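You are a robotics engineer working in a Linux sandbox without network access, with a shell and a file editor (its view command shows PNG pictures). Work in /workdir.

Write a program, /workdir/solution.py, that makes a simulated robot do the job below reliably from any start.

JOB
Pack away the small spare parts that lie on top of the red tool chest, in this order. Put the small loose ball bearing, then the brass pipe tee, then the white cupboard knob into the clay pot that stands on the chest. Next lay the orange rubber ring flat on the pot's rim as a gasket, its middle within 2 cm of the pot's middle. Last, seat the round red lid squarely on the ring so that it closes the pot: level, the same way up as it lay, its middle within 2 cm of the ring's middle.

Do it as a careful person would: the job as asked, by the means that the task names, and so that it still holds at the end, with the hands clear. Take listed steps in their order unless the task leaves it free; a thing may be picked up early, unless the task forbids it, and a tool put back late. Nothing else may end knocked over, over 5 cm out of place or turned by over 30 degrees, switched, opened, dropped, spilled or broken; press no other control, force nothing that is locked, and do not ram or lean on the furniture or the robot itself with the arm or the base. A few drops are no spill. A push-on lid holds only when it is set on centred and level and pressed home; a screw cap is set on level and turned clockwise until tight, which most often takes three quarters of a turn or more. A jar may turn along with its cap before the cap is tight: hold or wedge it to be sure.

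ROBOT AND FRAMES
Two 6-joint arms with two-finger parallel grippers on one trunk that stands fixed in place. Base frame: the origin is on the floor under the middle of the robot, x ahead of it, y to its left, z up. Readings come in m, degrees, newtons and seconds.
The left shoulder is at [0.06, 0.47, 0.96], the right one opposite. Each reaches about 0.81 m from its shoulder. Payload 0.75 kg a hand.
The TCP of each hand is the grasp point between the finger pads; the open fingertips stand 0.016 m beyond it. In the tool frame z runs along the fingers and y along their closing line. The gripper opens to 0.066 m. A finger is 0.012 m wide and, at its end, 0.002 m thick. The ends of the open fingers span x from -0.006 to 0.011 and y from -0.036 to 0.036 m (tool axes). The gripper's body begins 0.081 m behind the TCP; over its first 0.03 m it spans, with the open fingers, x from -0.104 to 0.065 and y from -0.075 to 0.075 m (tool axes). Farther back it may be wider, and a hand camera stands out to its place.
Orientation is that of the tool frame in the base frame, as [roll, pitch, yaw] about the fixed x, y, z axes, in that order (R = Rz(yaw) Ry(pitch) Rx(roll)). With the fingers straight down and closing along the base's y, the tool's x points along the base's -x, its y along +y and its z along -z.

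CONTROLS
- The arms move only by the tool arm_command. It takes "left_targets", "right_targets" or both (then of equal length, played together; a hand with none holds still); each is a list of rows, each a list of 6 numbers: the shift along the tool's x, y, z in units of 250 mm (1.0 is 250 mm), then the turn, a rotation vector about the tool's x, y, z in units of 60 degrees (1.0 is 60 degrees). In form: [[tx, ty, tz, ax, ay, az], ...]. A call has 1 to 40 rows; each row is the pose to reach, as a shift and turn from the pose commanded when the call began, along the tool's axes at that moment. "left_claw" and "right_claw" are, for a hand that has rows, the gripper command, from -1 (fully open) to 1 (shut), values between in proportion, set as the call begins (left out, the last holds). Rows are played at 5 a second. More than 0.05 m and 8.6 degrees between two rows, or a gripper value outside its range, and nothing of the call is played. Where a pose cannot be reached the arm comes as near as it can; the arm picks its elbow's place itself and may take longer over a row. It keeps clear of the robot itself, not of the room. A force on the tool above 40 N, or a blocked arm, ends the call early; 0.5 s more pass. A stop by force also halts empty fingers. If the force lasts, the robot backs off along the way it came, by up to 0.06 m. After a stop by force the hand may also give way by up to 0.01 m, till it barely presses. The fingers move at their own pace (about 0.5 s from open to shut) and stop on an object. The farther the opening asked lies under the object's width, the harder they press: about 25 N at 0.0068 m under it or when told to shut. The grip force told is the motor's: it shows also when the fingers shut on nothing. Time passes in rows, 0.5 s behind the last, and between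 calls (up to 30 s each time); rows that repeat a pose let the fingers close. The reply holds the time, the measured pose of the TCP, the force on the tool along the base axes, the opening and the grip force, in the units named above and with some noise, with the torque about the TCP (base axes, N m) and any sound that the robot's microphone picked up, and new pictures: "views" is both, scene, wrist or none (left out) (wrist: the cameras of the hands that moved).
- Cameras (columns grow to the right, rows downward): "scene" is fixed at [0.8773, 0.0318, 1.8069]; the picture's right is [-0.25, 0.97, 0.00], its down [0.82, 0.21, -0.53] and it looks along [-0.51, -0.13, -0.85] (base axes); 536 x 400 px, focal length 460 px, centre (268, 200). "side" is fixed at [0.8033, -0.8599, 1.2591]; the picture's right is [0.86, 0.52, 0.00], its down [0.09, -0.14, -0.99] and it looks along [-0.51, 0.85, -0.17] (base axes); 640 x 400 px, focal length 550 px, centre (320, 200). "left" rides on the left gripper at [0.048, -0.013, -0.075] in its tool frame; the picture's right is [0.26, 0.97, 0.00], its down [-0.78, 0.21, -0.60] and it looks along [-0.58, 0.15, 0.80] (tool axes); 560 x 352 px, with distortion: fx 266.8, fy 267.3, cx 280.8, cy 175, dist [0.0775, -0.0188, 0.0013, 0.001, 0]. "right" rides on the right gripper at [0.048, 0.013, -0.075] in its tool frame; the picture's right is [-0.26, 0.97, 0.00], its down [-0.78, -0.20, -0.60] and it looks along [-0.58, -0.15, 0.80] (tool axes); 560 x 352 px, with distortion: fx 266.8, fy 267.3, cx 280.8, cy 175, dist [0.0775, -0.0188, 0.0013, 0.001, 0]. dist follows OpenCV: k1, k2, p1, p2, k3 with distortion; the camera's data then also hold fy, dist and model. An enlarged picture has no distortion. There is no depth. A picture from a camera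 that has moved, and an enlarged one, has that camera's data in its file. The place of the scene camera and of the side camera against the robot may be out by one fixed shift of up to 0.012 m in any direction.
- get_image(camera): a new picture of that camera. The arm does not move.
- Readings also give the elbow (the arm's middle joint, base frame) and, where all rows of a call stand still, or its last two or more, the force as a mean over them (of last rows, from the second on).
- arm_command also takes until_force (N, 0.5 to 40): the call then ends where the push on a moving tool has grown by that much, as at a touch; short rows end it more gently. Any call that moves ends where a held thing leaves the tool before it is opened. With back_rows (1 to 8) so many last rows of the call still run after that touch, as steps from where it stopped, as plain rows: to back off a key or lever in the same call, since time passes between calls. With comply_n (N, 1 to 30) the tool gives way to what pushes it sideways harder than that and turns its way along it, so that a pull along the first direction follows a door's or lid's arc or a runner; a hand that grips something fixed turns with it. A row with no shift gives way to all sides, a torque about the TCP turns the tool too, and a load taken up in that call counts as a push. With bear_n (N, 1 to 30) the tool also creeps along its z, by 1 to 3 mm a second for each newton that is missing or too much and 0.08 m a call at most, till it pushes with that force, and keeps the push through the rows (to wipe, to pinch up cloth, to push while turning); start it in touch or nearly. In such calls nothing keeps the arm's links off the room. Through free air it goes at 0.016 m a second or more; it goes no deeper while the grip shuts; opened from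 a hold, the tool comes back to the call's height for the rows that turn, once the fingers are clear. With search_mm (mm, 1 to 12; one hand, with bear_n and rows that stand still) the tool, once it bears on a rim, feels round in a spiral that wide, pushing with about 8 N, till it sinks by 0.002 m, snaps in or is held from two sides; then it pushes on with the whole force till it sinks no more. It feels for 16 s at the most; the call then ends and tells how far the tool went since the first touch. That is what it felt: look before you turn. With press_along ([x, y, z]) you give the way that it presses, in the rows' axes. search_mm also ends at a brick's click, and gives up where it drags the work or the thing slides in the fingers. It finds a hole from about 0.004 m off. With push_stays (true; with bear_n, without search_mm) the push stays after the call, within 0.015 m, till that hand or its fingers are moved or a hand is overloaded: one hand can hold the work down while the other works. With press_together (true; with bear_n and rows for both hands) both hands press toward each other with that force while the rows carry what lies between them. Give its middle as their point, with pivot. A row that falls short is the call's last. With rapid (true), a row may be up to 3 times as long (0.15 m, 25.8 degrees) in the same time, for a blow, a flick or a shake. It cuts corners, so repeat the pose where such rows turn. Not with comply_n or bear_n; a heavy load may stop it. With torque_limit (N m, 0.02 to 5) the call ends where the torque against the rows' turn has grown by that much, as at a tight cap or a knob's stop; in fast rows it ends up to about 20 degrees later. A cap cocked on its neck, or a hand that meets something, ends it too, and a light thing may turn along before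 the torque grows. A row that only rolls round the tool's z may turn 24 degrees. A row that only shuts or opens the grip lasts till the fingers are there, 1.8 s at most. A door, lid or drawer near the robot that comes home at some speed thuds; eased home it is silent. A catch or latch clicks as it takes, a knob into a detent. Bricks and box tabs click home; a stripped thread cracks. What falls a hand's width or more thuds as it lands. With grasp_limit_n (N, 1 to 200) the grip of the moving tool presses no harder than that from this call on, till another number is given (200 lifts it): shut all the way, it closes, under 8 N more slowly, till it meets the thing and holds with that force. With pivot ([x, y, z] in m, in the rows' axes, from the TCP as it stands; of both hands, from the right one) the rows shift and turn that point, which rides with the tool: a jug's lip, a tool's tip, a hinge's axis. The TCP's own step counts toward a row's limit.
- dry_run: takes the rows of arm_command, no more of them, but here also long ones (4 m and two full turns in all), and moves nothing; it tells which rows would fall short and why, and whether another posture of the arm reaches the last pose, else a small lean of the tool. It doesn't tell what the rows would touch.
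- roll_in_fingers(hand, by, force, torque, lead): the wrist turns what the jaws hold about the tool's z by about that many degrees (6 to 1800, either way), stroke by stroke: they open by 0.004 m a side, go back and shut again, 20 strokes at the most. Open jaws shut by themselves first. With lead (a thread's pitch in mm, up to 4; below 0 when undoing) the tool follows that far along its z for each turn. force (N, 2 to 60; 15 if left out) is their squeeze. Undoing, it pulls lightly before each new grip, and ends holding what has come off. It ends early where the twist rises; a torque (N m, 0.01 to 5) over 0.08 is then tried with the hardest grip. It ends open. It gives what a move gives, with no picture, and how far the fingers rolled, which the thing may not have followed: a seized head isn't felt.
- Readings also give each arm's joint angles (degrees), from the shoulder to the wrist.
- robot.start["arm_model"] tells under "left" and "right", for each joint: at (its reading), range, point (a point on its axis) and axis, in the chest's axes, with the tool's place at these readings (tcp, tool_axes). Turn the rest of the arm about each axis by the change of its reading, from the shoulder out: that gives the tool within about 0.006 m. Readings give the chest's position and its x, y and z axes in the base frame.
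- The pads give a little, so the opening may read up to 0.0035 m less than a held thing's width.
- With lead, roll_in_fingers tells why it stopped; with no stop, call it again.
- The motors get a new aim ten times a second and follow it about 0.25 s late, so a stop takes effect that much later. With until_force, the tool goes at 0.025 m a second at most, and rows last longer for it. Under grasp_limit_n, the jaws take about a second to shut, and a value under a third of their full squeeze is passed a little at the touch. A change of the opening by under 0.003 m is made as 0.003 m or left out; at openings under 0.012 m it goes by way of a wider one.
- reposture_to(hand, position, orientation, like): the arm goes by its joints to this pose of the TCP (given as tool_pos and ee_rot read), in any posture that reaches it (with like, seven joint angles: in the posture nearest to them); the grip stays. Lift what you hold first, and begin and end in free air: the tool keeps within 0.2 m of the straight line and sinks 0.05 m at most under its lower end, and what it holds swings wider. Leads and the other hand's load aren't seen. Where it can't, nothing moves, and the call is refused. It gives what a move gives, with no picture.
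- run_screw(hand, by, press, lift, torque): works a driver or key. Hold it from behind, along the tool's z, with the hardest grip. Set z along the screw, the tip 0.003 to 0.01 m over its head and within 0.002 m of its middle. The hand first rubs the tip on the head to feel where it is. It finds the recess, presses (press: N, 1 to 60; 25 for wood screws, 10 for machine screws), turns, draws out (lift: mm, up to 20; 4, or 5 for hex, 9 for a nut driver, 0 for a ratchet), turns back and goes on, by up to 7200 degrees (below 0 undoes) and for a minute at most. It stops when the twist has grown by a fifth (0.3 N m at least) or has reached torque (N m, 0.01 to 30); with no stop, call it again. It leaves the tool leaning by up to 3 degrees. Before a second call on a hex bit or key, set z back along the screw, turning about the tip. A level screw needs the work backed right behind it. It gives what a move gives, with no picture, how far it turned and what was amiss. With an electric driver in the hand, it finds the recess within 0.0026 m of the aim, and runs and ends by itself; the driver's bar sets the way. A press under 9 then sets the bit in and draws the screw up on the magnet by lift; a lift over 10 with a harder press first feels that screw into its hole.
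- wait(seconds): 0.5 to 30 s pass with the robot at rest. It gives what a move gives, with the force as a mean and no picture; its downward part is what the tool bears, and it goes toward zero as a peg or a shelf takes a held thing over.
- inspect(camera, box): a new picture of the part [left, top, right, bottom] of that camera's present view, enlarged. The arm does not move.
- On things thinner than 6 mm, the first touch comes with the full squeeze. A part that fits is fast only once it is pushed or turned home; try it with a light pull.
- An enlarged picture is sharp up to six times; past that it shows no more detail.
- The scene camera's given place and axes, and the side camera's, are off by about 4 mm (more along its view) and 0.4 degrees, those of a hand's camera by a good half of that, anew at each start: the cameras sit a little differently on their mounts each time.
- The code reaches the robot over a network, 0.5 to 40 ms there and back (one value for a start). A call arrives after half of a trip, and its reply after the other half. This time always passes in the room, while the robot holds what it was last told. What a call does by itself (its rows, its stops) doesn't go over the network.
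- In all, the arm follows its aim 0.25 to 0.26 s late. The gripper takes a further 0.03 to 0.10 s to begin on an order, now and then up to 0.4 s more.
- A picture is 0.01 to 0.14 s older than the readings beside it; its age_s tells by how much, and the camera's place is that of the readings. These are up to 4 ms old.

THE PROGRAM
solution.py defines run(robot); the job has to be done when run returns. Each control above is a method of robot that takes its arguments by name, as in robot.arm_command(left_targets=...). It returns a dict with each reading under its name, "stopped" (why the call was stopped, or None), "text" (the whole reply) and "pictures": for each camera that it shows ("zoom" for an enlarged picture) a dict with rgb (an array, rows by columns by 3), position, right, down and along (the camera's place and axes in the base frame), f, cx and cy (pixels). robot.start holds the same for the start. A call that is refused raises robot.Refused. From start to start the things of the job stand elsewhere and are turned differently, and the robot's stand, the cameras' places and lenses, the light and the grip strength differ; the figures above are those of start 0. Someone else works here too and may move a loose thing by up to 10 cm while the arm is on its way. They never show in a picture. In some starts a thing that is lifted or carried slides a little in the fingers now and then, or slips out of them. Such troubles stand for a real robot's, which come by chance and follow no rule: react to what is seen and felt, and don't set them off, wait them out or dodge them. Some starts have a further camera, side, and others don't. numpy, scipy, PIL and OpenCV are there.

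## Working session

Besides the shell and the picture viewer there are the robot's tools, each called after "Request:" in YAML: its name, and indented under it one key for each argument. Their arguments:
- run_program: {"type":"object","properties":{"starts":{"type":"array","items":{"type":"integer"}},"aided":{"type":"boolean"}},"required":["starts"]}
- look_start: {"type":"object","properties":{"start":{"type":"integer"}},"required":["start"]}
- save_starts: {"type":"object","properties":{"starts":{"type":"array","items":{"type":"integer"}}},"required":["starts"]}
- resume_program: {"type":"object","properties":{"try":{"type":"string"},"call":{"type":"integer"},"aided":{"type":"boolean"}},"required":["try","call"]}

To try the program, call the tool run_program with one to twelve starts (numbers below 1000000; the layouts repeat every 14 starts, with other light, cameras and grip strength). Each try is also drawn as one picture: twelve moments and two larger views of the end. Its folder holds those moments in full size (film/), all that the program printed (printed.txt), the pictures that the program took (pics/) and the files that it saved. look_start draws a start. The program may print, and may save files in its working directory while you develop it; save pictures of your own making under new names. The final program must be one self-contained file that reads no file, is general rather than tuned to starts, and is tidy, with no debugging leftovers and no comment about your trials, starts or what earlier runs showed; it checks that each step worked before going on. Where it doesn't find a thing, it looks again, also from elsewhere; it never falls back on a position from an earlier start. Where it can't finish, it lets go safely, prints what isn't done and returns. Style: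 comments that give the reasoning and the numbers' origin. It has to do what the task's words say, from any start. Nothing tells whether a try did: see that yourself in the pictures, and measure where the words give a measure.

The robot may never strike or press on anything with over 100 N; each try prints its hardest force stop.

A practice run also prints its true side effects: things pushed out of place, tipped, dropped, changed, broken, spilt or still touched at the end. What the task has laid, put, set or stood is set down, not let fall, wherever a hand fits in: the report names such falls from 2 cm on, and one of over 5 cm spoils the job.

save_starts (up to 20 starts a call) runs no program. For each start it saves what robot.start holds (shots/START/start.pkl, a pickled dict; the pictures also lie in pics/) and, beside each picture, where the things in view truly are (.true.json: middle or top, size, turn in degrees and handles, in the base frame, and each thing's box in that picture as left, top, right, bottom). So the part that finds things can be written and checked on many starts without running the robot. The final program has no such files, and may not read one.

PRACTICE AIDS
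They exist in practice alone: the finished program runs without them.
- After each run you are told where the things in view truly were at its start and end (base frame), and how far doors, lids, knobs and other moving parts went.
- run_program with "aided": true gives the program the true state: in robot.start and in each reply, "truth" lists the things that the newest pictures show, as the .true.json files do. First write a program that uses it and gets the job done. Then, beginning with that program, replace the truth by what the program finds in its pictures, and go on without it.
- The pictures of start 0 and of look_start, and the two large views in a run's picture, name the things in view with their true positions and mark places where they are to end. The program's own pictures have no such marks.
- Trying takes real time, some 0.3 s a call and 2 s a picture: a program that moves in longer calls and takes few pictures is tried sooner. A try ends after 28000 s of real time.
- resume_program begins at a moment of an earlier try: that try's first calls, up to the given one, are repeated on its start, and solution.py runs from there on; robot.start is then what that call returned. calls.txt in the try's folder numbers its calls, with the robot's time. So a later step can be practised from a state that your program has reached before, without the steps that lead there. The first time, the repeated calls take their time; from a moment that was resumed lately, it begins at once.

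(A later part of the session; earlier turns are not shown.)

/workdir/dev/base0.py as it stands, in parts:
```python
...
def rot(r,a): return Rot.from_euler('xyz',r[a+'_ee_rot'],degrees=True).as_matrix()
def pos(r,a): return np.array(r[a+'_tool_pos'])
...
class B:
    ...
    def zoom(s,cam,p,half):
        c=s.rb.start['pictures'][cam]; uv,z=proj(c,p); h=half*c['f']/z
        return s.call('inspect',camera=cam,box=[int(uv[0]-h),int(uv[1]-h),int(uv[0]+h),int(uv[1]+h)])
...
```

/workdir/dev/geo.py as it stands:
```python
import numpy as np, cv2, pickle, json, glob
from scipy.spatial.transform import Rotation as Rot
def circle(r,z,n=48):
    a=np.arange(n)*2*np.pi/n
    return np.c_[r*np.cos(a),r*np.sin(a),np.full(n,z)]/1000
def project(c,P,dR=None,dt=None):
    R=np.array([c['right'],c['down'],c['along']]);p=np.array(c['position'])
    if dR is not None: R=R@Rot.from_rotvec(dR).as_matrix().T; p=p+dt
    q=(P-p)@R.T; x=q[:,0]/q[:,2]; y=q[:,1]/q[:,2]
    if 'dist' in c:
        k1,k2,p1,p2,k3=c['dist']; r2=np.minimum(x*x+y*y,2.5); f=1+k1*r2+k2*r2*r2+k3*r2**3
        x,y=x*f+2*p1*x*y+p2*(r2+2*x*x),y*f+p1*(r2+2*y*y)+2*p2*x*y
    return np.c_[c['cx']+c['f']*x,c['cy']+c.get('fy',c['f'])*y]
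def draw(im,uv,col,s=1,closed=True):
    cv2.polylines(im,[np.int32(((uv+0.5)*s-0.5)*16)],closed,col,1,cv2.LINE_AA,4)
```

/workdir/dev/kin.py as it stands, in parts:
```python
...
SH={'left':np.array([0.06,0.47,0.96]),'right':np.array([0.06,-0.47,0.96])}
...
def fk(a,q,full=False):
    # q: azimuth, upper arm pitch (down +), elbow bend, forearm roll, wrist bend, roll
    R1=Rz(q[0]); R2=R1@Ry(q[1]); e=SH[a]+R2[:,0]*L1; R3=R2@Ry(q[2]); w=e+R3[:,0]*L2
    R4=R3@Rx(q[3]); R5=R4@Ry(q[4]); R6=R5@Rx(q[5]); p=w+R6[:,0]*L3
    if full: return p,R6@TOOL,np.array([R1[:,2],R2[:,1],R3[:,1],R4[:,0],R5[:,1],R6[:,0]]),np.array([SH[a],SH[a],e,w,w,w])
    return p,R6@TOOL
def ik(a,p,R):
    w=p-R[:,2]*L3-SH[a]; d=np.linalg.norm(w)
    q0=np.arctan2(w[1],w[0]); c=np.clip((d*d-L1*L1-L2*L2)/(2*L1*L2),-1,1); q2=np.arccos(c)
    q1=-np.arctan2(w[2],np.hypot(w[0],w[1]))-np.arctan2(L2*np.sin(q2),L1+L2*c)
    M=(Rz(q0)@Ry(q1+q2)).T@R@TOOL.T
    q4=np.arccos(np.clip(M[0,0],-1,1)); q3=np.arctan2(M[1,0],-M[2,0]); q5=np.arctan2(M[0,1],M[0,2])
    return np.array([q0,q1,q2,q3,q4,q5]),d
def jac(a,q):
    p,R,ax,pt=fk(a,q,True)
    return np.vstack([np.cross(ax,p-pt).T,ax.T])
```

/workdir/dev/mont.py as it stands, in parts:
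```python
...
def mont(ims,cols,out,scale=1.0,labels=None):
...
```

```bash
cd /workdir; cat > /tmp/fr.py <<'E'
import sys; sys.path.insert(0,'dev')
from kin import *; from base0 import *
np.set_printoptions(suppress=True,linewidth=200,precision=2)
L=pickle.load(open('runs/004_start1/log.pkl','rb'))
prev={a:ik(a,pos(L[0][1],a),rot(L[0][1],a))[0] for a in SH}; pc=dict(prev)
k=0
for e in L:
    r=e[1]
    if e[0] not in('arm_command','wait'): continue
    if 'qcmd' in r: a,qc,n=r['qcmd']
    q,d=ik(a,pos(r,a),rot(r,a)); tau=jac(a,q).T@np.r_[r[a+'_wrist_force'],r[a+'_moment']]
    if a=='left' and k<60: print(e[0][:3],n,'dc',np.degrees(qc-pc[a]),'dq',np.degrees(q-prev[a]),'e',np.degrees(qc-q),'tau',tau); k+=1
    prev[a]=q; pc[a]=qc
E
python3 /tmp/fr.py | sed 's/  */ /g'
```

```text
arm 10 dc [ 7.67 19.12 -20.36 0.12 -7.25 49.43] dq [ 7.55 18.82 -20.54 0.07 -6.46 48.98] e [ 0.11 0.31 0.19 0.04 -0.79 0.44] tau [-0.65 1.19 3.86 -0.31 3.76 -0.02]
arm 5 dc [ 0. 8.49 -1.37 0. -14.13 0. ] dq [ -0.07 8.61 -1.39 0.14 -13.92 0.06] e [ 0.18 0.19 0.2 -0.1 -1. 0.39] tau [-0.74 3. 6.37 -0.19 5.64 -0.01]
arm 6 dc [ 0. -18.76 28.4 -0. -19.64 0. ] dq [ 0.04 -16.61 28.09 -0.06 -19.98 0.04] e [ 0.14 -1.97 0.52 -0.04 -0.65 0.35] tau [-0.09 -0.64 -5.64 -0.02 -4.1 0.01]
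arm 7 dc [ -2.17 6.28 -12.45 5.31 22.68 -31.53] dq [ -1.83 3.84 -11.67 5.1 21.89 -31.09] e [-0.2 0.47 -0.27 0.16 0.13 -0.09] tau [ 0.66 2.22 5.9 -0.05 4. 0.01]
arm 13 dc [ 4.34 0. 0. -10.62 0. 63.06] dq [ 4. 0.22 -0.19 -10.5 0.09 62.5 ] e [ 0.14 0.25 -0.08 0.04 0.04 0.47] tau [-0.62 -0.98 -0.9 -0.22 -0.14 -0.02]
arm 8 dc [ 14.39 9.27 -14.99 5.31 3.22 -31.53] dq [ 14.35 9.14 -14.7 5.01 3.07 -30.93] e [ 0.18 0.38 -0.37 0.33 0.19 -0.13] tau [-0.27 3.18 6.36 -0.17 4.95 0.05]
arm 5 dc [ 0. -0.48 12.19 -0. -20.71 0. ] dq [ 0.26 0.7 11.27 -0.09 -19.77 -0.01] e [-0.08 -0.8 0.55 0.42 -0.75 -0.12] tau [-0.31 -1.86 -3.99 -0.08 -2.66 -0.05]
arm 6 dc [ -0. -0.19 -11.56 0. 25.75 -0. ] dq [ 0.1 -0.36 -10.97 -0.01 25.04 0.01] e [-0.17 -0.63 -0.04 0.43 -0.03 -0.13] tau [-0.22 2.91 4.43 -0.17 2.87 0. ]
arm 9 dc [-18.38 -18.04 27.72 -0. -3.68 0. ] dq [-18.39 -16.94 27.33 0.32 -3.59 -0.32] e [-0.16 -1.73 0.36 0.11 -0.12 0.19] tau [ 0.14 -0.41 -5.21 -0.03 -3.6 -0.01]
arm 3 dc [ 0. -0.43 10.17 0. -9.74 0. ] dq [-0.08 -0.81 10.54 0. -9.73 0.14] e [-0.08 -1.35 -0.02 0.1 -0.13 0.05] tau [-0.18 -0.11 -5.07 -0.13 -3.42 -0.05]
arm 8 dc [ -0. 15.02 -39.21 -0. 38.19 -0. ] dq [ 0.07 12.68 -38.27 0.08 37.39 -0.05] e [-0.15 0.99 -0.96 0.02 0.66 0.1 ] tau [0.19 1.52 4.69 0.02 3.4 0.01]
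arm 5 dc [ 1.82 -1.16 1.11 -0. -21.95 0. ] dq [ 1.62 0.55 -0.15 0.02 -20.49 0.13] e [ 0.05 -0.71 0.31 0. -0.79 -0.03] tau [-0.71 -1.42 -2.8 -0.25 -1.95 0.03]
arm 3 dc [ 0. -8. 8. 0. -10. 0.] dq [ 0.2 -7.18 8.33 -0.03 -10.55 0.09] e [-0.15 -1.53 -0.03 0.04 -0.24 -0.12] tau [-0.1 -1.92 -6.4 -0.13 -5.09 -0.01]
arm 1 dc [ 0.05 0.12 0.05 -0.2 0.14 0.07] dq [-0.04 -0.01 -0. 0.08 0.01 0.06] e [-0.05 -1.4 0.03 -0.24 -0.12 -0.12] tau [ 0.39 -1.02 -4.85 0.16 -4.13 0.01]
arm 1 dc [-0.08 0.09 0.05 0.04 0. 0.08] dq [ 0. 0.01 -0.04 0. 0.03 0. ] e [-0.14 -1.32 0.12 -0.2 -0.14 -0.03] tau [-0.18 -1.5 -4.58 -0.06 -3.47 0.03]
arm 1 dc [-0.11 -0.02 -0.07 0.09 0.01 -0.04] dq [-0.01 -0.15 0.24 -0.1 -0.2 -0.02] e [-0.24 -1.2 -0.2 -0.01 0.06 -0.06] tau [ 0.39 -0.13 -3.02 0.1 -2.73 0.05]
arm 1 dc [-0.12 -0.04 0. -0.04 0.19 0.15] dq [-0.11 0.06 -0.23 0. 0.47 -0.01] e [-0.24 -1.3 0.03 -0.06 -0.22 0.1 ] tau [ 0.21 3. 3.11 0.18 1.13 -0.06]
arm 1 dc [-0.41 -0.28 -0.03 -0.06 0.03 0.03] dq [-0.51 -0.04 -0.21 0. 0.15 -0.01] e [-0.14 -1.54 0.22 -0.12 -0.33 0.14] tau [ 0.33 0.58 -1.46 0.16 -1.81 -0. ]
arm 1 dc [ 0.64 -0.33 -0.11 0.61 0.19 0.2 ] dq [ 0.23 -0.13 0.11 0.37 -0.07 0.15] e [ 0.26 -1.74 -0. 0.13 -0.07 0.19] tau [-0.65 1.17 -1.56 -0.36 -2.35 -0.01]
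arm 1 dc [-0.15 -0.49 0.05 0.03 -0.37 -0.2 ] dq [ 0. -0.51 -0. -0. 0.01 0. ] e [ 0.11 -1.73 0.05 0.16 -0.44 -0.02] tau [-0.06 0.38 -3.22 -0.07 -3.21 -0.01]
arm 1 dc [-0.02 -0.28 -0.03 0.03 0.01 -0.15] dq [ 0.07 -0.53 0.07 0.11 -0.24 -0.02] e [ 0.01 -1.48 -0.05 0.09 -0.19 -0.15] tau [-0.15 -1.02 -5.56 -0.11 -4.75 0.06]
wai 1 dc [0. 0. 0. 0. 0. 0.] dq [ 0. -0.02 -0.02 -0. 0.03 0. ] e [ 0.01 -1.47 -0.04 0.09 -0.22 -0.15] tau [ 0.16 -1.18 -5.12 -0. -4.24 0.01]
arm 1 dc [ 0.18 0.27 0.1 -0.25 0.22 -0.15] dq [ 0.01 -0. -0.04 0.03 0.14 -0.08] e [ 0.18 -1.2 0.1 -0.19 -0.14 -0.22] tau [-0.25 0.56 -1.43 -0.06 -1.92 0.04]
arm 1 dc [ 0.26 -0.32 0.27 -0.01 -0.37 -0.09] dq [ 0.52 -0.05 0.07 -0.38 -0.02 -0.11] e [-0.07 -1.48 0.31 0.18 -0.49 -0.2 ] tau [-0.6 -0.44 -3.79 -0.16 -3.32 0.02]
arm 1 dc [ 0.03 0.16 -0.59 -0.66 0.12 -0.28] dq [ 0.05 -0.02 -0.1 -0.27 0.01 -0.45] e [-0.09 -1.29 -0.19 -0.22 -0.39 -0.03] tau [-0.27 3.31 2.51 -0. 0.84 0.03]
arm 1 dc [ 0.14 0.46 -0.99 0.15 0.73 -0.18] dq [ 0.02 0. -1.39 -0.24 0.59 -0.19] e [ 0.03 -0.84 0.22 0.18 -0.24 -0.02] tau [-0.15 3.17 4.32 -0.11 2.31 0.02]
arm 1 dc [-0.49 0.45 0.15 0.54 -0.21 -0.89] dq [-0.17 0.01 -0.14 0.48 -0.07 -0.5 ] e [-0.29 -0.4 0.51 0.23 -0.38 -0.42] tau [ 0.47 -2.56 -3.88 0.14 -2.21 0.06]
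arm 1 dc [-0.07 -0.27 0.47 0.12 -0.98 -0.72] dq [-0.12 -0.07 0.53 0.17 -0.86 -1.04] e [-0.24 -0.6 0.45 0.18 -0.49 -0.09] tau [ 0.22 -2.19 -3.53 0.02 -2.08 0.08]
arm 1 dc [ 0.53 0.41 -0.38 -0. 0.27 0.28] dq [ 0.37 -0.03 0.12 -0.08 -0.29 0.25] e [-0.08 -0.16 -0.06 0.26 0.06 -0.06] tau [-0.75 -2.83 -3.96 -0.2 -2.11 -0.01]
arm 1 dc [ 1.75 0.51 -0.19 -0.52 2.11 -2.11] dq [ 1.67 0.06 -0.05 -0.38 1.64 -1.89] e [ 0. 0.29 -0.2 0.13 0.53 -0.29] tau [-0.46 -1.09 -0.79 -0.11 -0.43 0.03]
arm 1 dc [-0.28 0.07 -2.76 0.67 -1.3 1.72] dq [ 0. -0. -2.27 0.6 -0.47 1.43] e [-0.28 0.37 -0.68 0.19 -0.3 0.01] tau [ 0.31 2.41 5.22 0.02 4.28 -0.06]
arm 2 dc [-0.25 1.34 2.44 0.77 -1.75 -1.72] dq [-0.2 0.94 1.88 0.87 -2.08 -1.39] e [-0.33 0.77 -0.13 0.09 0.03 -0.32] tau [ 0.4 -3. -2.2 0.12 -0.28 0.05]
wai 2 dc [0. 0. 0. 0. 0. 0.] dq [-0.05 0.03 0.13 0.08 -0.06 0.05] e [-0.28 0.73 -0.26 0.01 0.09 -0.37] tau [ 0.62 -2.64 -1.87 0.22 -0.15 0.06]
arm 2 dc [ 2.4 -0.22 -1.38 0.29 -0.38 1.7 ] dq [ 2.26 0.05 -0.97 -0.1 -0.28 1.29] e [-0.15 0.46 -0.67 0.4 -0.01 0.04] tau [-0.72 2.82 5.83 -0.33 4.4 -0.02]
arm 1 dc [ 0. 0.03 -1.06 0.94 -2.07 1.33] dq [-0.01 0.24 -1.92 0.93 -1.22 1.41] e [-0.14 0.25 0.2 0.41 -0.86 -0.04] tau [ 0.1 2.66 5.96 -0.14 4.91 -0.03]
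arm 1 dc [ 0. -0.23 0. 0.09 0.38 -0.15] dq [ 0.06 0.19 -0.23 -0.03 0.04 0.06] e [-0.2 -0.16 0.42 0.53 -0.52 -0.25] tau [ 0.03 -2.79 -3.46 -0.04 -1.83 -0.04]
arm 1 dc [-0.19 0.09 0. -0.08 -0.05 0.08] dq [ 0.04 -0.04 0.15 -0.02 -0.11 0.03] e [-0.43 -0.03 0.27 0.47 -0.46 -0.2 ] tau [ 0.05 0.14 0.88 -0.07 0.99 -0.01]
arm 1 dc [-0.06 0.04 0. -0.13 -0.05 -0.14] dq [-0.16 0.01 -0.02 0.16 0.01 -0.15] e [-0.33 0. 0.29 0.18 -0.52 -0.19] tau [1.36 0.21 1.73 0.46 1.8 0.06]
arm 1 dc [ 0. -0.17 0. 0.22 -0.01 -0.01] dq [-0.07 0.11 0.12 0.09 -0.23 0.02] e [-0.25 -0.28 0.16 0.31 -0.3 -0.22] tau [ 0.61 -2.43 -3.96 0.25 -2.55 0.01]
arm 1 dc [ 0.08 -0.06 0. 0.06 0.04 -0.17] dq [-0.03 -0. 0.04 0.19 -0.03 -0.21] e [-0.15 -0.34 0.12 0.18 -0.22 -0.18] tau [ 0.12 -2.22 -3.89 0.1 -2.64 0.02]
arm 1 dc [ 0.17 -0.18 0. -0.27 -0.12 0.49] dq [ 0.05 -0.03 0.04 -0.4 -0.02 0.23] e [-0.03 -0.49 0.08 0.31 -0.31 0.08] tau [-0.26 3.25 4.9 -0.13 3.06 -0.05]
arm 1 dc [-0.35 0.05 0. -0. 0.27 -0.07] dq [ 0. 0.01 -0.04 0. 0.03 0. ] e [-0.38 -0.46 0.12 0.31 -0.07 0.01] tau [-0.04 0.36 0.06 -0.03 -0.12 0.1 ]
arm 1 dc [-0.19 0.07 0.21 0.2 0.59 0.06] dq [-0.3 0.02 0.14 0.29 0.45 0.01] e [-0.27 -0.41 0.19 0.22 0.07 0.05] tau [ 0.27 0.91 0.76 -0.03 0.05 -0.07]
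wai 1 dc [0. 0. 0. 0. 0. 0.] dq [-0.05 -0.06 0.12 0.08 -0.06 0.05] e [-0.22 -0.34 0.07 0.14 0.13 0. ] tau [ 0.33 -0.23 -0.38 0.05 -0.5 -0.05]
arm 1 dc [-0.18 -0.04 -0.02 0.03 -0.01 0.05] dq [-0.21 -0.04 0.07 0.1 0.17 0. ] e [-0.19 -0.34 -0.02 0.07 -0.05 0.06] tau [0.87 1.71 2.75 0.23 1.68 0.03]
arm 1 dc [-0.5 0.25 -0.17 -0.35 0.19 0.4 ] dq [-0.34 -0.04 0.09 -0.46 -0.07 0.14] e [-0.36 -0.05 -0.28 0.18 0.21 0.31] tau [ 0.34 0.67 1.9 0.15 1.44 -0.06]
arm 1 dc [ 0.3 0.1 -0.02 1.69 0.53 -0.68] dq [ 0.07 0.09 -0.09 1.34 0.42 -0.06] e [-0.13 -0.05 -0.21 0.53 0.32 -0.31] tau [-0.01 1.67 3.27 -0.16 2.26 -0. ]
arm 1 dc [-0.47 0.05 0. 0. -0.28 0.74] dq [-0.16 -0.02 0.16 0.27 -0.15 0.31] e [-0.44 0.03 -0.37 0.26 0.19 0.11] tau [ 0.17 -2.42 -3.41 0.23 -1.92 -0.06]
arm 1 dc [ 0.58 -1.63 0.03 -0.97 0.67 0.1 ] dq [ 0.06 -0.08 -0.02 -0.6 0.38 0.25] e [ 0.07 -1.52 -0.32 -0.11 0.47 -0.03] tau [-0.8 -1.54 -5.78 -0.09 -5.44 0.05]
arm 1 dc [ 0.33 -0.64 1.1 0.97 -0.64 0.22] dq [ 0.35 -0.44 0.61 0.54 0.02 0.16] e [ 0.05 -1.72 0.17 0.32 -0.19 0.03] tau [-0.69 -1.24 -6. -0.24 -5.5 -0.07]
arm 1 dc [-0.4 -0.01 -0.76 0. -0.58 -0.18] dq [-0.04 -0.43 -0.08 0.02 -0.59 -0.07] e [-0.32 -1.31 -0.51 0.3 -0.19 -0.08] tau [0.22 3.29 2.32 0.01 0.45 0.03]
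arm 1 dc [ 0.89 -1.3 -0.36 -1.13 -0.27 -2.34] dq [ 0.46 -1.35 -0.01 -0.83 -0.55 -2.35] e [ 0.11 -1.25 -0.86 0. 0.1 -0.07] tau [-0.74 0.34 -3.2 -0.19 -3.28 0.04]
arm 1 dc [-0.88 -0.41 0. 0.11 -0.59 1.51] dq [-0.39 -0.4 -0.39 -0.26 -0.46 1.27] e [-0.37 -1.27 -0.47 0.38 -0.02 0.18] tau [ 0.7 0.04 -3.33 0.44 -3.39 -0.01]
arm 1 dc [-0.65 -0.27 0. -1.05 -0.7 1.04] dq [-0.71 -0.13 -0. -0.53 -0.4 0.87] e [-0.3 -1.41 -0.46 -0.15 -0.32 0.34] tau [ 0.2 2.91 1.56 0.09 0.06 -0.02]
wai 1 dc [0. 0. 0. 0. 0. 0.] dq [-0.12 -0.07 0.04 0.01 -0.06 -0.02] e [-0.19 -1.34 -0.5 -0.15 -0.25 0.36] tau [ 0.36 1.2 -1.43 0.18 -1.97 -0.02]
arm 1 dc [-2.29 -1.35 0.72 0.81 0. -3.97] dq [-2.15 -1.07 -0. 0.45 0.06 -3.31] e [-0.33 -1.62 0.22 0.2 -0.31 -0.3 ] tau [ 0.24 -1.71 -6.36 0.15 -5.61 0.03]
arm 1 dc [ 0.84 0.52 -0.72 1.26 0. 0. ] dq [ 0.45 -0.14 -0.05 1.14 -0.13 -0.22] e [ 0.07 -0.97 -0.44 0.32 -0.18 -0.08] tau [ 0.08 3.63 3.06 -0.13 1.05 0.04]
arm 1 dc [ 0.01 -0.03 0.03 -0.24 0.27 0. ] dq [ 0. 0.03 -0.11 0.15 -0. -0.08] e [ 0.08 -1.02 -0.3 -0.07 0.09 0. ] tau [-0.28 -2.72 -6.31 -0.02 -4.84 0.06]
arm 1 dc [-0.23 0.09 -0.03 0.05 -0.05 0. ] dq [ 0.01 -0.02 0.01 -0.11 0.1 0.01] e [-0.16 -0.91 -0.34 0.09 -0.06 -0. ] tau [-0.25 2.87 2.96 -0.11 1.22 0.01]
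arm 1 dc [ 0.04 -0.11 0.1 -0.07 -0.13 0.01] dq [-0.01 -0.01 -0.12 0.01 0.03 -0.01] e [-0.11 -1.01 -0.12 0. -0.22 0.01] tau [-0.56 -0.01 -1.53 -0.12 -1.39 0.01]
```

```bash
cd /workdir; cat > /tmp/fr.py <<'E'
import sys; sys.path.insert(0,'dev')
from kin import *; from base0 import *
from scipy.optimize import least_squares
np.set_printoptions(suppress=True,linewidth=200,precision=2)
for st in (1,4,7):
  L=pickle.load(open(f'runs/004_start{st}/log.pkl','rb'))
  for A in SH:
    QC=[];Q=[];N=[];P=[]
    for e in L:
        r=e[1]
        if 'qcmd' in r and r['qcmd'][0]==A:
            a,qc,n=r['qcmd']; j=np.array(r[a+'_joint angles']); s=1 if a=='right' else -1
            q=np.radians([s*j[0],j[1]-78.8,j[3]-11.25,s*j[4],j[5],s*j[6]])
            QC.append(qc);Q.append(q);N.append(n);P.append(pos(r,a))
    QC=np.degrees(QC);Q=np.degrees(Q);N=np.array(N)
    print(st,A)
    pred=Q[1:].copy()
    for j in range(6):
        f=lambda x: np.clip(Q[:-1,j],QC[1:,j]-x[0]-x[1],QC[1:,j]-x[0]+x[1])
        s=least_squares(lambda x:f(x)-Q[1:,j],[np.mean(QC[:,j]-Q[:,j]),0.2]); pred[:,j]=f(s.x)
        big=abs(np.diff(QC[:,j]))>3
        print('  j',j,'bias,w',s.x,'rms',np.std(s.fun).round(2),'big',np.sqrt(np.mean(s.fun[big]**2)).round(2) if big.any() else '', 'e range',(QC-Q)[:,j].min().round(2),(QC-Q)[:,j].max().round(2))
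    E=np.array([fk(A,np.radians(a))[0]-fk(A,np.radians(b))[0] for a,b in zip(pred,Q[1:])])*1000
    print('  tcp rms',np.sqrt((E**2).mean(0)),'max',abs(E).max(0))
    if st==1 and A=='left':
        for i in range(13,45): print((QC[i]-QC[i-1])[[0,1,2,4]],(Q[i]-Q[i-1])[[0,1,2,4]],(QC-Q)[i,[0,1,2,4]],(P[i]-P[i-1])*1000)
E
python3 /tmp/fr.py | sed 's/  */ /g'
```

```text
1 left
 j 0 bias,w [-0.13 0.17] rms 0.11 big 0.38 e range -0.7 0.3
 j 1 bias,w [-0.4 1.14] rms 0.18 big 0.36 e range -1.9 1.1
 j 2 bias,w [-0.09 0.38] rms 0.27 big 0.29 e range -1.23 0.65
 j 3 bias,w [0.14 0.18] rms 0.15 big 0.07 e range -0.43 1.0
 j 4 bias,w [-0.06 0.37] rms 0.22 big 0.32 e range -1.07 0.63
 j 5 bias,w [-0.09 0.14] rms 0.14 big 0.39 e range -0.7 0.43
 tcp rms [0.57 0.59 1.62] max [1.78 1.45 5.64]
[0.05 0.12 0.05 0.14] [ 0. -0.1 0.1 -0.1] [-0.07 -1.31 -0.02 -0.11] [-0.1 0. 0.1]
[-0.08 0.09 0.05 0. ] [0. 0. 0. 0.] [-0.15 -1.22 0.03 -0.1 ] [0. 0. 0.1]
[-0.11 -0.02 -0.07 0.01] [-0.1 0. 0. 0. ] [-0.16 -1.25 -0.04 -0.1 ] [-0.4 -0.2 0. ]
[-0.12 -0.04 0. 0.19] [ 0. 0. -0.1 0.3] [-0.28 -1.29 0.06 -0.2 ] [-1.4 0. 0.4]
[-0.41 -0.28 -0.03 0.03] [-0.5 0. -0.3 0.2] [-0.18 -1.57 0.33 -0.37] [-3.1 -3. 1.4]
[ 0.64 -0.33 -0.11 0.19] [ 0.2 -0.2 0.1 -0.1] [ 0.25 -1.7 0.12 -0.07] [1.9 2.6 0.6]
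[-0.15 -0.49 0.05 -0.37] [ 0. -0.4 0. 0.1] [ 0.1 -1.8 0.17 -0.54] [-1.2 1.1 4.3]
[-0.02 -0.28 -0.03 0.01] [ 0. -0.5 0. -0.2] [ 0.08 -1.58 0.14 -0.33] [-0.1 1.4 4.3]
[0.18 0.27 0.1 0.22] [ 0.1 -0.1 0.1 0.1] [ 0.15 -1.22 0.14 -0.21] [-0.3 0.5 0.3]
[ 0.26 -0.32 0.27 -0.37] [0.5 0. 0. 0. ] [-0.08 -1.54 0.41 -0.59] [1.9 2.4 0. ]
[ 0.03 0.16 -0.59 0.12] [ 0. -0.1 -0.1 0. ] [-0.05 -1.27 -0.08 -0.47] [-0.3 -0.4 0.7]
[ 0.14 0.46 -0.99 0.73] [ 0.1 0. -1.3 0.5] [-0.01 -0.82 0.23 -0.23] [-0.5 -0.4 7.6]
[-0.49 0.45 0.15 -0.21] [-0.2 0. -0.1 0. ] [-0.29 -0.37 0.48 -0.44] [ 0.5 -0.1 0.8]
[-0.07 -0.27 0.47 -0.98] [-0.1 0. 0.3 -0.8] [-0.26 -0.63 0.65 -0.62] [ 1.2 -1.6 -1.6]
[ 0.53 0.41 -0.38 0.27] [ 0.3 0. 0.1 -0.3] [-0.03 -0.23 0.17 -0.05] [ 2.4 1.7 -0.1]
[ 1.75 0.51 -0.19 2.11] [1.7 0. 0.1 1.6] [ 0.02 0.29 -0.12 0.46] [ 4.4 13.1 -2. ]
[-0.28 0.07 -2.76 -1.3 ] [ 0.1 -0.1 -2.2 -0.5] [-0.36 0.45 -0.68 -0.34] [ 4.6 -1.1 14. ]
[-0.25 1.34 2.44 -1.75] [-0.3 1. 1.9 -2.1] [-0.31 0.79 -0.15 0.01] [ 6.9 -4. -16.8]
[ 2.4 -0.22 -1.38 -0.38] [ 2.2 0.1 -1. -0.3] [-0.11 0.47 -0.52 -0.08] [13.7 13.4 4.8]
[ 0. 0.03 -1.06 -2.07] [ 0.1 0.3 -1.9 -1.2] [-0.21 0.2 0.32 -0.94] [ 7.4 -1.7 11.3]
[ 0. -0.23 0. 0.38] [ 0. 0.2 -0.2 0. ] [-0.21 -0.23 0.52 -0.56] [ 0.9 -0.1 -0.3]
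[-0.19 0.09 0. -0.05] [0. 0. 0. 0.] [-0.4 -0.14 0.52 -0.61] [ 0.2 0.2 -0.4]
[-0.06 0.04 0. -0.05] [-0.2 0. 0. 0. ] [-0.26 -0.1 0.52 -0.66] [-0.5 -0.7 0. ]
[ 0. -0.17 0. -0.01] [ 0. 0. 0.3 -0.3] [-0.26 -0.27 0.22 -0.37] [ 0.6 -0.9 -1.4]
[ 0.08 -0.06 0. 0.04] [0. 0. 0.1 0. ] [-0.18 -0.33 0.12 -0.33] [ 0.3 0.3 -0.2]
[ 0.17 -0.18 0. -0.12] [ 0. 0. 0. -0.1] [-0.01 -0.51 0.12 -0.35] [-0.6 -0.7 0. ]
[-0.35 0.05 0. 0.27] [0. 0. 0. 0.1] [-0.36 -0.46 0.12 -0.18] [0. 0. 0.1]
[-0.19 0.07 0.21 0.59] [-0.3 0. 0.1 0.3] [-0.25 -0.39 0.23 0.12] [-2.2 -0.4 -1.6]
[-0.18 -0.04 -0.02 -0.01] [-0.2 0. 0. 0.3] [-0.23 -0.43 0.2 -0.19] [-1.7 -0.7 -0.4]
[-0.5 0.25 -0.17 0.19] [-0.4 0. 0. 0. ] [-0.33 -0.18 0.03 -0. ] [-2.8 -3.6 -0.2]
[ 0.3 0.1 -0.02 0.53] [0.1 0. 0.1 0.3] [-0.13 -0.09 -0.08 0.23] [ 2.5 4.8 -0.6]
[-0.47 0.05 0. -0.28] [-0.2 0. 0.1 -0.1] [-0.4 -0.03 -0.18 0.05] [-0.1 -0.5 -0.5]
1 right
 j 0 bias,w [0.17 0.19] rms 0.09 big 0.15 e range -0.19 1.0
 j 1 bias,w [-0.44 1.03] rms 0.18 big 0.32 e range -1.77 1.01
 j 2 bias,w [0.03 0.28] rms 0.34 big 0.56 e range -1.24 0.89
 j 3 bias,w [-0.33 0.15] rms 0.12 big 0.08 e range -0.9 0.13
 j 4 bias,w [-0.17 0.5 ] rms 0.21 big 0.37 e range -1.13 0.69
 j 5 bias,w [0.23 0.17] rms 0.13 big 0.27 e range -0.4 0.7
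 tcp rms [0.76 0.72 1.43] max [2.22 2. 3.47]
4 left
 j 0 bias,w [-0.17 0.18] rms 0.15 big 0.39 e range -0.8 0.37
 j 1 bias,w [-0.43 1.03] rms 0.11 big 0.11 e range -1.83 0.95
 j 2 bias,w [0.1 0.46] rms 0.24 big 0.34 e range -0.95 0.95
 j 3 bias,w [0.26 0.2 ] rms 0.15 big 0.16 e range -0.43 0.9
 j 4 bias,w [-0.21 0.33] rms 0.19 big 0.24 e range -1.11 0.51
 j 5 bias,w [-0.21 0.17] rms 0.16 big 0.43 e range -0.81 0.4
 tcp rms [0.67 0.72 1.19] max [1.91 2.18 4.14]
4 right
 j 0 bias,w [-0.28 0.24] rms 0.14 big 0.21 e range -0.77 0.29
 j 1 bias,w [-1.22 1.21] rms 0.13 big 0.21 e range -2.87 0.47
 j 2 bias,w [0.21 0.48] rms 0.3 big 0.48 e range -0.97 1.72
 j 3 bias,w [0.6 0.18] rms 0.12 big 0.06 e range 0.1 1.05
 j 4 bias,w [-0.27 0.25] rms 0.24 big 0.32 e range -0.82 0.48
 j 5 bias,w [-0.06 0.12] rms 0.17 big 0.15 e range -0.47 0.41
 tcp rms [0.96 0.92 1.41] max [2.76 2.25 4.76]
7 left
 j 0 bias,w [-0.2 0.13] rms 0.13 big 0.4 e range -1.0 0.06
 j 1 bias,w [-0.52 1.16] rms 0.21 big 0.38 e range -2.12 1.06
 j 2 bias,w [-0.03 0.35] rms 0.28 big 0.39 e range -0.96 0.91
 j 3 bias,w [0.35 0.18] rms 0.17 big 0.28 e range -0.11 1.1
 j 4 bias,w [-0.2 0.41] rms 0.24 big 0.32 e range -1.14 0.87
 j 5 bias,w [-0.12 0.13] rms 0.18 big 0.51 e range -1.0 0.39
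 tcp rms [0.76 0.81 1.69] max [3.35 2.17 5.02]
7 right
 j 0 bias,w [0.16 0.21] rms 0.09 big 0.03 e range -0.27 0.55
 j 1 bias,w [-0.42 0.96] rms 0.16 big 0.28 e range -1.98 0.88
 j 2 bias,w [0.07 0.36] rms 0.19 big 0.3 e range -0.65 0.88
 j 3 bias,w [-0.16 0.18] rms 0.13 big 0.12 e range -0.6 0.35
 j 4 bias,w [-0.18 0.31] rms 0.15 big 0.2 e range -0.76 0.66
 j 5 bias,w [0.19 0.17] rms 0.13 big 0.24 e range -0.3 0.5
 tcp rms [0.57 0.62 1.27] max [1.33 1.97 4.48]
```

```bash
cd /workdir; cat > dev/fit0.py <<'E'
from geo import *
from scipy.ndimage import map_coordinates
TOP=0.898
def solid(*prof,n=32): return np.vstack([circle(r,z,n) for r,z in prof])
def tube(r,a,b,axis):
    P=solid((r,a),(r,b),n=20)
    P=P[:,[2,0,1]] if axis==0 else P[:,[0,2,1]]
    return P+[0,0,r/1000]
SHAPES={'clay pot':[solid((41.4,60),(41.4,71),(40.5,72)),solid((26.6,0),(35.7,60))],
 'rubber jar ring':[solid((39.8,0),(39.8,3))],
 'spare jar lid':[solid((33.7,0),(33.7,10))],
 'ball bearing':[solid((13.3,0.5),(13.3,9.5))],
 'cupboard knob':[solid((11,0),(15.5,4.5),(15,9.5),(7,14),n=20),solid((7,14),(8,24),n=20)]}
def outline(cam,parts,step=4):
    polys=[];S=[]
    for P in parts:
        q=(P-cam['position'])@cam['along']
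        if q.min()<0.02: return np.zeros((0,3)),np.zeros((0,2)),[]
        uv=project(cam,P); h=cv2.convexHull(uv.astype(np.float32),returnPoints=False)[:,0]
        polys.append(uv[h]); a,b=h,np.roll(h,-1); e=uv[b]-uv[a]; l=np.linalg.norm(e,axis=1)+1e-9
        cum=np.r_[0,np.cumsum(l)]; s=np.linspace(0,cum[-1],int(np.clip(cum[-1]/step,12,80)),endpoint=False)
        i=np.searchsorted(cum,s,'right')-1; t=((s-cum[i])/l[i])[:,None]
        n=np.c_[e[i,1],-e[i,0]]/l[i,None]
        if np.sum(n*(uv[a[i]]-uv[h].mean(0)))<0: n=-n
        S.append((P[a[i]]*(1-t)+P[b[i]]*t,n))
    X=[];N=[]
    for k,(P,n) in enumerate(S):
        keep=np.ones(len(P),bool); uv=project(cam,P)
        for j,po in enumerate(polys):
            if j!=k: keep&=~inside(po,uv,1.5)
        X.append(P[keep]);N.append(n[keep])
    return np.vstack(X),np.vstack(N),polys
def inside(poly,uv,m=0):
    e=np.roll(poly,-1,0)-poly; l=np.linalg.norm(e,axis=1)+1e-9; n=np.c_[e[:,1],-e[:,0]]/l[:,None]
    if np.sum(n*(poly-poly.mean(0)))<0: n=-n
    return ((uv@n.T-np.sum(n*poly,1))<m).all(1)
def finger_parts(gap):
    out=[]
    for s in(-1,1):
        pts=[]
        for h,xa,xb,yi,yo in[(0,-5.5,5.5,0,1.8),(48,-23,24,4.5,26),(60,-28,29,6,27.5),(80,-20,20,7,27.5)]:
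            for x in(xa,xb):
                for y in(yi,yo): pts.append([x/1000,s*(gap/2+y/1000),0.016-h/1000])
        out.append(np.array(pts))
    return out
def finger_mask(cam,p,R,gap,grow=12):
    m=np.zeros(cam['rgb'].shape[:2],np.uint8)
    C=np.array([cam['right'],cam['down'],cam['along']])
    for P in finger_parts(gap):
        q=(P@R.T+p-cam['position'])@C.T; q[:,2]=np.maximum(q[:,2],0.004)
        uv=q[:,:2]/q[:,2:]*cam['f']+[cam['cx'],cam['cy']]
        cv2.fillConvexPoly(m,cv2.convexHull(np.int32(uv)),1)
    return cv2.dilate(m,cv2.getStructuringElement(cv2.MORPH_ELLIPSE,(2*grow+1,)*2))>0
def feature(cam):
    im=cam['rgb'].astype(np.float32); return cv2.GaussianBlur(2*im[...,0]-im[...,2],(0,0),0.7)
def search(F,uv,n,L,mask=None):
    t=np.arange(-L-1,L+1.01,0.5); P=uv[:,None]+t[None,:,None]*n[:,None]
    v=map_coordinates(F,[P[...,1],P[...,0]],order=1,cval=np.nan)
    if mask is not None: v[map_coordinates(mask.astype(np.uint8),[P[...,1],P[...,0]],order=0)>0]=np.nan
    g=np.nan_to_num(v[:,:-4]-v[:,4:],nan=-1e3); t=t[2:-2]
    i=np.argmax(g*(1-0.3*(t/L)**2),1).clip(1,len(t)-2); k=np.arange(len(uv))
    a,b,c=g[k,i-1],g[k,i],g[k,i+1]
    ok=(b>25)&(a>0)&(c>0)&(b>=a-1)&(b>=c-1)
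    return t[i]+0.25*np.clip((a-c)/np.minimum(a-2*b+c,-1e-3),-1,1),ok
def moved(cam,dR,dt,pivot):
    c=dict(cam); R=Rot.from_rotvec(dR).as_matrix()
    for k in('right','down','along'): c[k]=R@cam[k]
    c['position']=pivot+R@(cam['position']-pivot)+dt
    return c
def model_samples(cam,T,rect):
    X=[];N=[];W=[];polys={}
    for n,parts in SHAPES.items():
        if n not in T: continue
        c=np.r_[T[n]['centre'][:2],TOP]
        P,nn,polys[n]=outline(cam,[p+c for p in parts]); X.append(P);N.append(nn);W+=[n]*len(P)
        if n=='rubber jar ring' and len(P):
            P0,P1=circle(31,0,40)+c,circle(31,3,40)+c; u0,u1=project(cam,P0),project(cam,P1)
            t=np.roll(u0,-1,0)-np.roll(u0,1,0); nn=np.c_[t[:,1],-t[:,0]]/np.linalg.norm(t,axis=1)[:,None]
            if np.sum(nn*(u0-u0.mean(0)))>0: nn=-nn
            up=np.sum((u1-u0)*nn,1)>0
            X.append(np.where(up[:,None],P1,P0));N.append(nn);W+=[n]*40
    if rect is not None:
        x0,x1,y0,y1=rect; s=np.linspace(0.03,0.97,40)[:,None]
        for k,(a,b,inw) in enumerate([((x0,y0),(x0,y1),(1,0)),((x1,y0),(x1,y1),(-1,0)),((x0,y0),(x1,y0),(0,1)),((x0,y1),(x1,y1),(0,-1))]):
            P=np.c_[np.array(a)*(1-s)+np.array(b)*s,np.full(40,TOP)]; P=P[(P-cam['position'])@cam['along']>0.03]
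            d=np.r_[np.array(b)-a,0]*1e-3; u=project(cam,P); t=project(cam,P+d)-u; nn=np.c_[t[:,1],-t[:,0]]/np.linalg.norm(t,axis=1)[:,None]
            nn*=np.sign(np.sum(nn*(project(cam,P+np.r_[inw,0]*1e-3)-u),1))[:,None]
            X.append(P);N.append(nn);W+=[f'edge{k}']*len(P)
    X,N,W=np.vstack(X),np.vstack(N),np.array(W); uv=project(cam,X); h,w=cam['rgb'].shape[:2]
    keep=(uv[:,0]>2)&(uv[:,0]<w-3)&(uv[:,1]>2)&(uv[:,1]<h-3)
    for n,ps in polys.items():
        dist=np.linalg.norm(np.array(T[n]['centre'])-cam['position'])
        for po in ps: keep&=~(inside(po,uv,3)&(W!=n)&((np.linalg.norm(X-cam['position'],axis=1)>dist)|(n=='clay pot')))
    return X[keep],N[keep],W[keep]
def fitpose(cam,T,rect,pivot,mask=None,x0=None,sig=(0.06,0.012),Ls=(24,24,16,12,8,5,3,3,2,2),free_rect=False):
    F=feature(cam); x=np.zeros(10) if x0 is None else np.r_[x0[:6],np.zeros(4)]
    Pi=np.diag([1/sig[0]**2]*3+[1/sig[1]**2]*3+[1e3 if free_rect else 1e12]*4)
    for L in Ls:
        c=moved(cam,x[:3],x[3:6],pivot); X,N,W=model_samples(c,T,None if rect is None else rect+x[6:])
        uv=project(c,X); d,ok=search(F,uv,N,L,mask)
        G=np.stack([np.sum((project(c,X+e*1e-4)-uv)*N,1)/1e-4 for e in np.eye(3)],1)
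        J=np.c_[-np.cross(X-pivot-x[3:6],G),-G,np.stack([(W==f'edge{k}')*G[:,k//2] for k in range(4)],1)]
        dx=np.zeros(10)
        for it in range(4):
            w=ok/(1+((d-J@dx)/max(0.7,L/(2+2*it)))**2)/2**2
            H=J.T@(J*w[:,None])+Pi; dx=np.linalg.solve(H,J.T@(w*d)-Pi@x)
        x=x+dx
    return x,np.linalg.inv(H),(uv,N,d,ok,W)
def overlay(cam,res,mask=None):
    im=cam['rgb'][...,::-1].copy(); uv,N,d,ok,W=res
    if mask is not None: cv2.drawContours(im,cv2.findContours(mask.astype(np.uint8),0,1)[0],-1,(255,0,0),1)
    for u,o in zip(uv,ok): cv2.circle(im,tuple(np.int32(u*16)),16,(0,255,0) if o else (255,0,255),-1,cv2.LINE_AA,4)
    return im
E
cat > /tmp/f1.py <<'E'
import sys; sys.path.insert(0,'dev')
from fit0 import *; from mont import mont
np.set_printoptions(suppress=True,linewidth=200,precision=4)
ims=[]
for st in range(20):
    s=pickle.load(open(f'shots/{st}/start.pkl','rb')); T={t['name']:t for t in json.load(open(f'shots/{st}/pics/000_scene.true.json'))['things']}
    if 'tool chest spanners drawer' not in T: continue
    d=T['tool chest spanners drawer']['centre']; cam=s['pictures']['scene']
    rect=np.array([d[0]-0.16,d[0]+0.26,d[1]-0.32,d[1]+0.32])
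    x,C,res=fitpose(cam,T,rect,cam['position'],sig=(0.007,0.008),Ls=(12,12,8,5,3,3,2,2),free_rect=True)
    print(st,np.degrees(x[:3]).round(2),(x[3:6]*1000).round(1),rect+x[6:]-np.repeat(d[:2],2)); ims.append(overlay(cam,res))
mont(ims[:6],3,'/tmp/a.png')
E
python3 /tmp/f1.py
```

```text
0 [-0.02 -0.04  0.  ] [-1.4 -0.3 -2.2] [-0.1515  0.2565 -0.3188  0.319 ]
1 [-0.07 -0.42 -0.31] [ 8.5 -3.  -5.6] [-0.1523  0.2567 -0.318   0.3203]
2 [ 0.33 -0.31 -0.07] [ 3.   6.5 -9.1] [-0.1517  0.2574 -0.3186  0.3197]
3 [ 0.08  0.1  -0.13] [-6.3  0.2 -4.7] [-0.1512  0.2565 -0.3174  0.3192]
4 [-0.08 -0.12 -0.18] [ 1.6  1.1 -4.7] [-0.1525  0.257  -0.3217  0.3169]
5 [-0.15 -0.08  0.34] [-1.8 -6.2 -6.4] [-0.1516  0.2571 -0.3202  0.3154]
6 [-0.07  0.24 -0.44] [-3.9  7.2  1.5] [-0.1496  0.26   -0.3172  0.3192]
7 [-0.11  0.23  0.15] [-1.2  1.1 -0.3] [-0.1495  0.2574 -0.316   0.32  ]
8 [ 0.14  0.05 -0.33] [-3.2  7.5 -4.7] [-0.1515  0.26   -0.3206  0.3188]
9 [-0.03  0.16 -0.06] [ 1.3 -1.9 -2.8] [-0.15    0.26   -0.319   0.3188]
10 [-0.09  0.04  0.25] [ 2.3 -8.3 -1.6] [-0.1498  0.2578 -0.3189  0.3179]
11 [-0.03 -0.34  0.21] [ 8.  -2.9 -4.2] [-0.1518  0.2565 -0.3163  0.321 ]
12 [0.13 0.2  0.12] [-9.   3.4 -4.7] [-0.1508  0.2585 -0.3231  0.3182]
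13 [ 0.04 -0.17 -0.22] [ 7.2  0.9 -3.7] [-0.1508  0.2575 -0.3213  0.317 ]
14 [ 0.3  -0.27 -0.28] [ 5.9  7.8 -7.1] [-0.1492  0.2582 -0.3192  0.3177]
15 [ 0.01 -0.15  0.21] [ 0.3 -5.9 -7.8] [-0.1525  0.2567 -0.32    0.3196]
16 [-0.21  0.29 -0.28] [-6.7 -5.7 -2. ] [-0.1519  0.2561 -0.3149  0.3202]
17 [0.18 0.01 0.06] [-3.8  4.8 -8.5] [-0.1504  0.2572 -0.3167  0.3196]
18 [-0.11 -0.09 -0.2 ] [ 1.9 -4.9 -2.9] [-0.1544  0.2546 -0.3207  0.3143]
19 [-0.01 -0.15 -0.57] [ 7.3  4.2 -2.9] [-0.1521  0.2571 -0.3216  0.3184]
```

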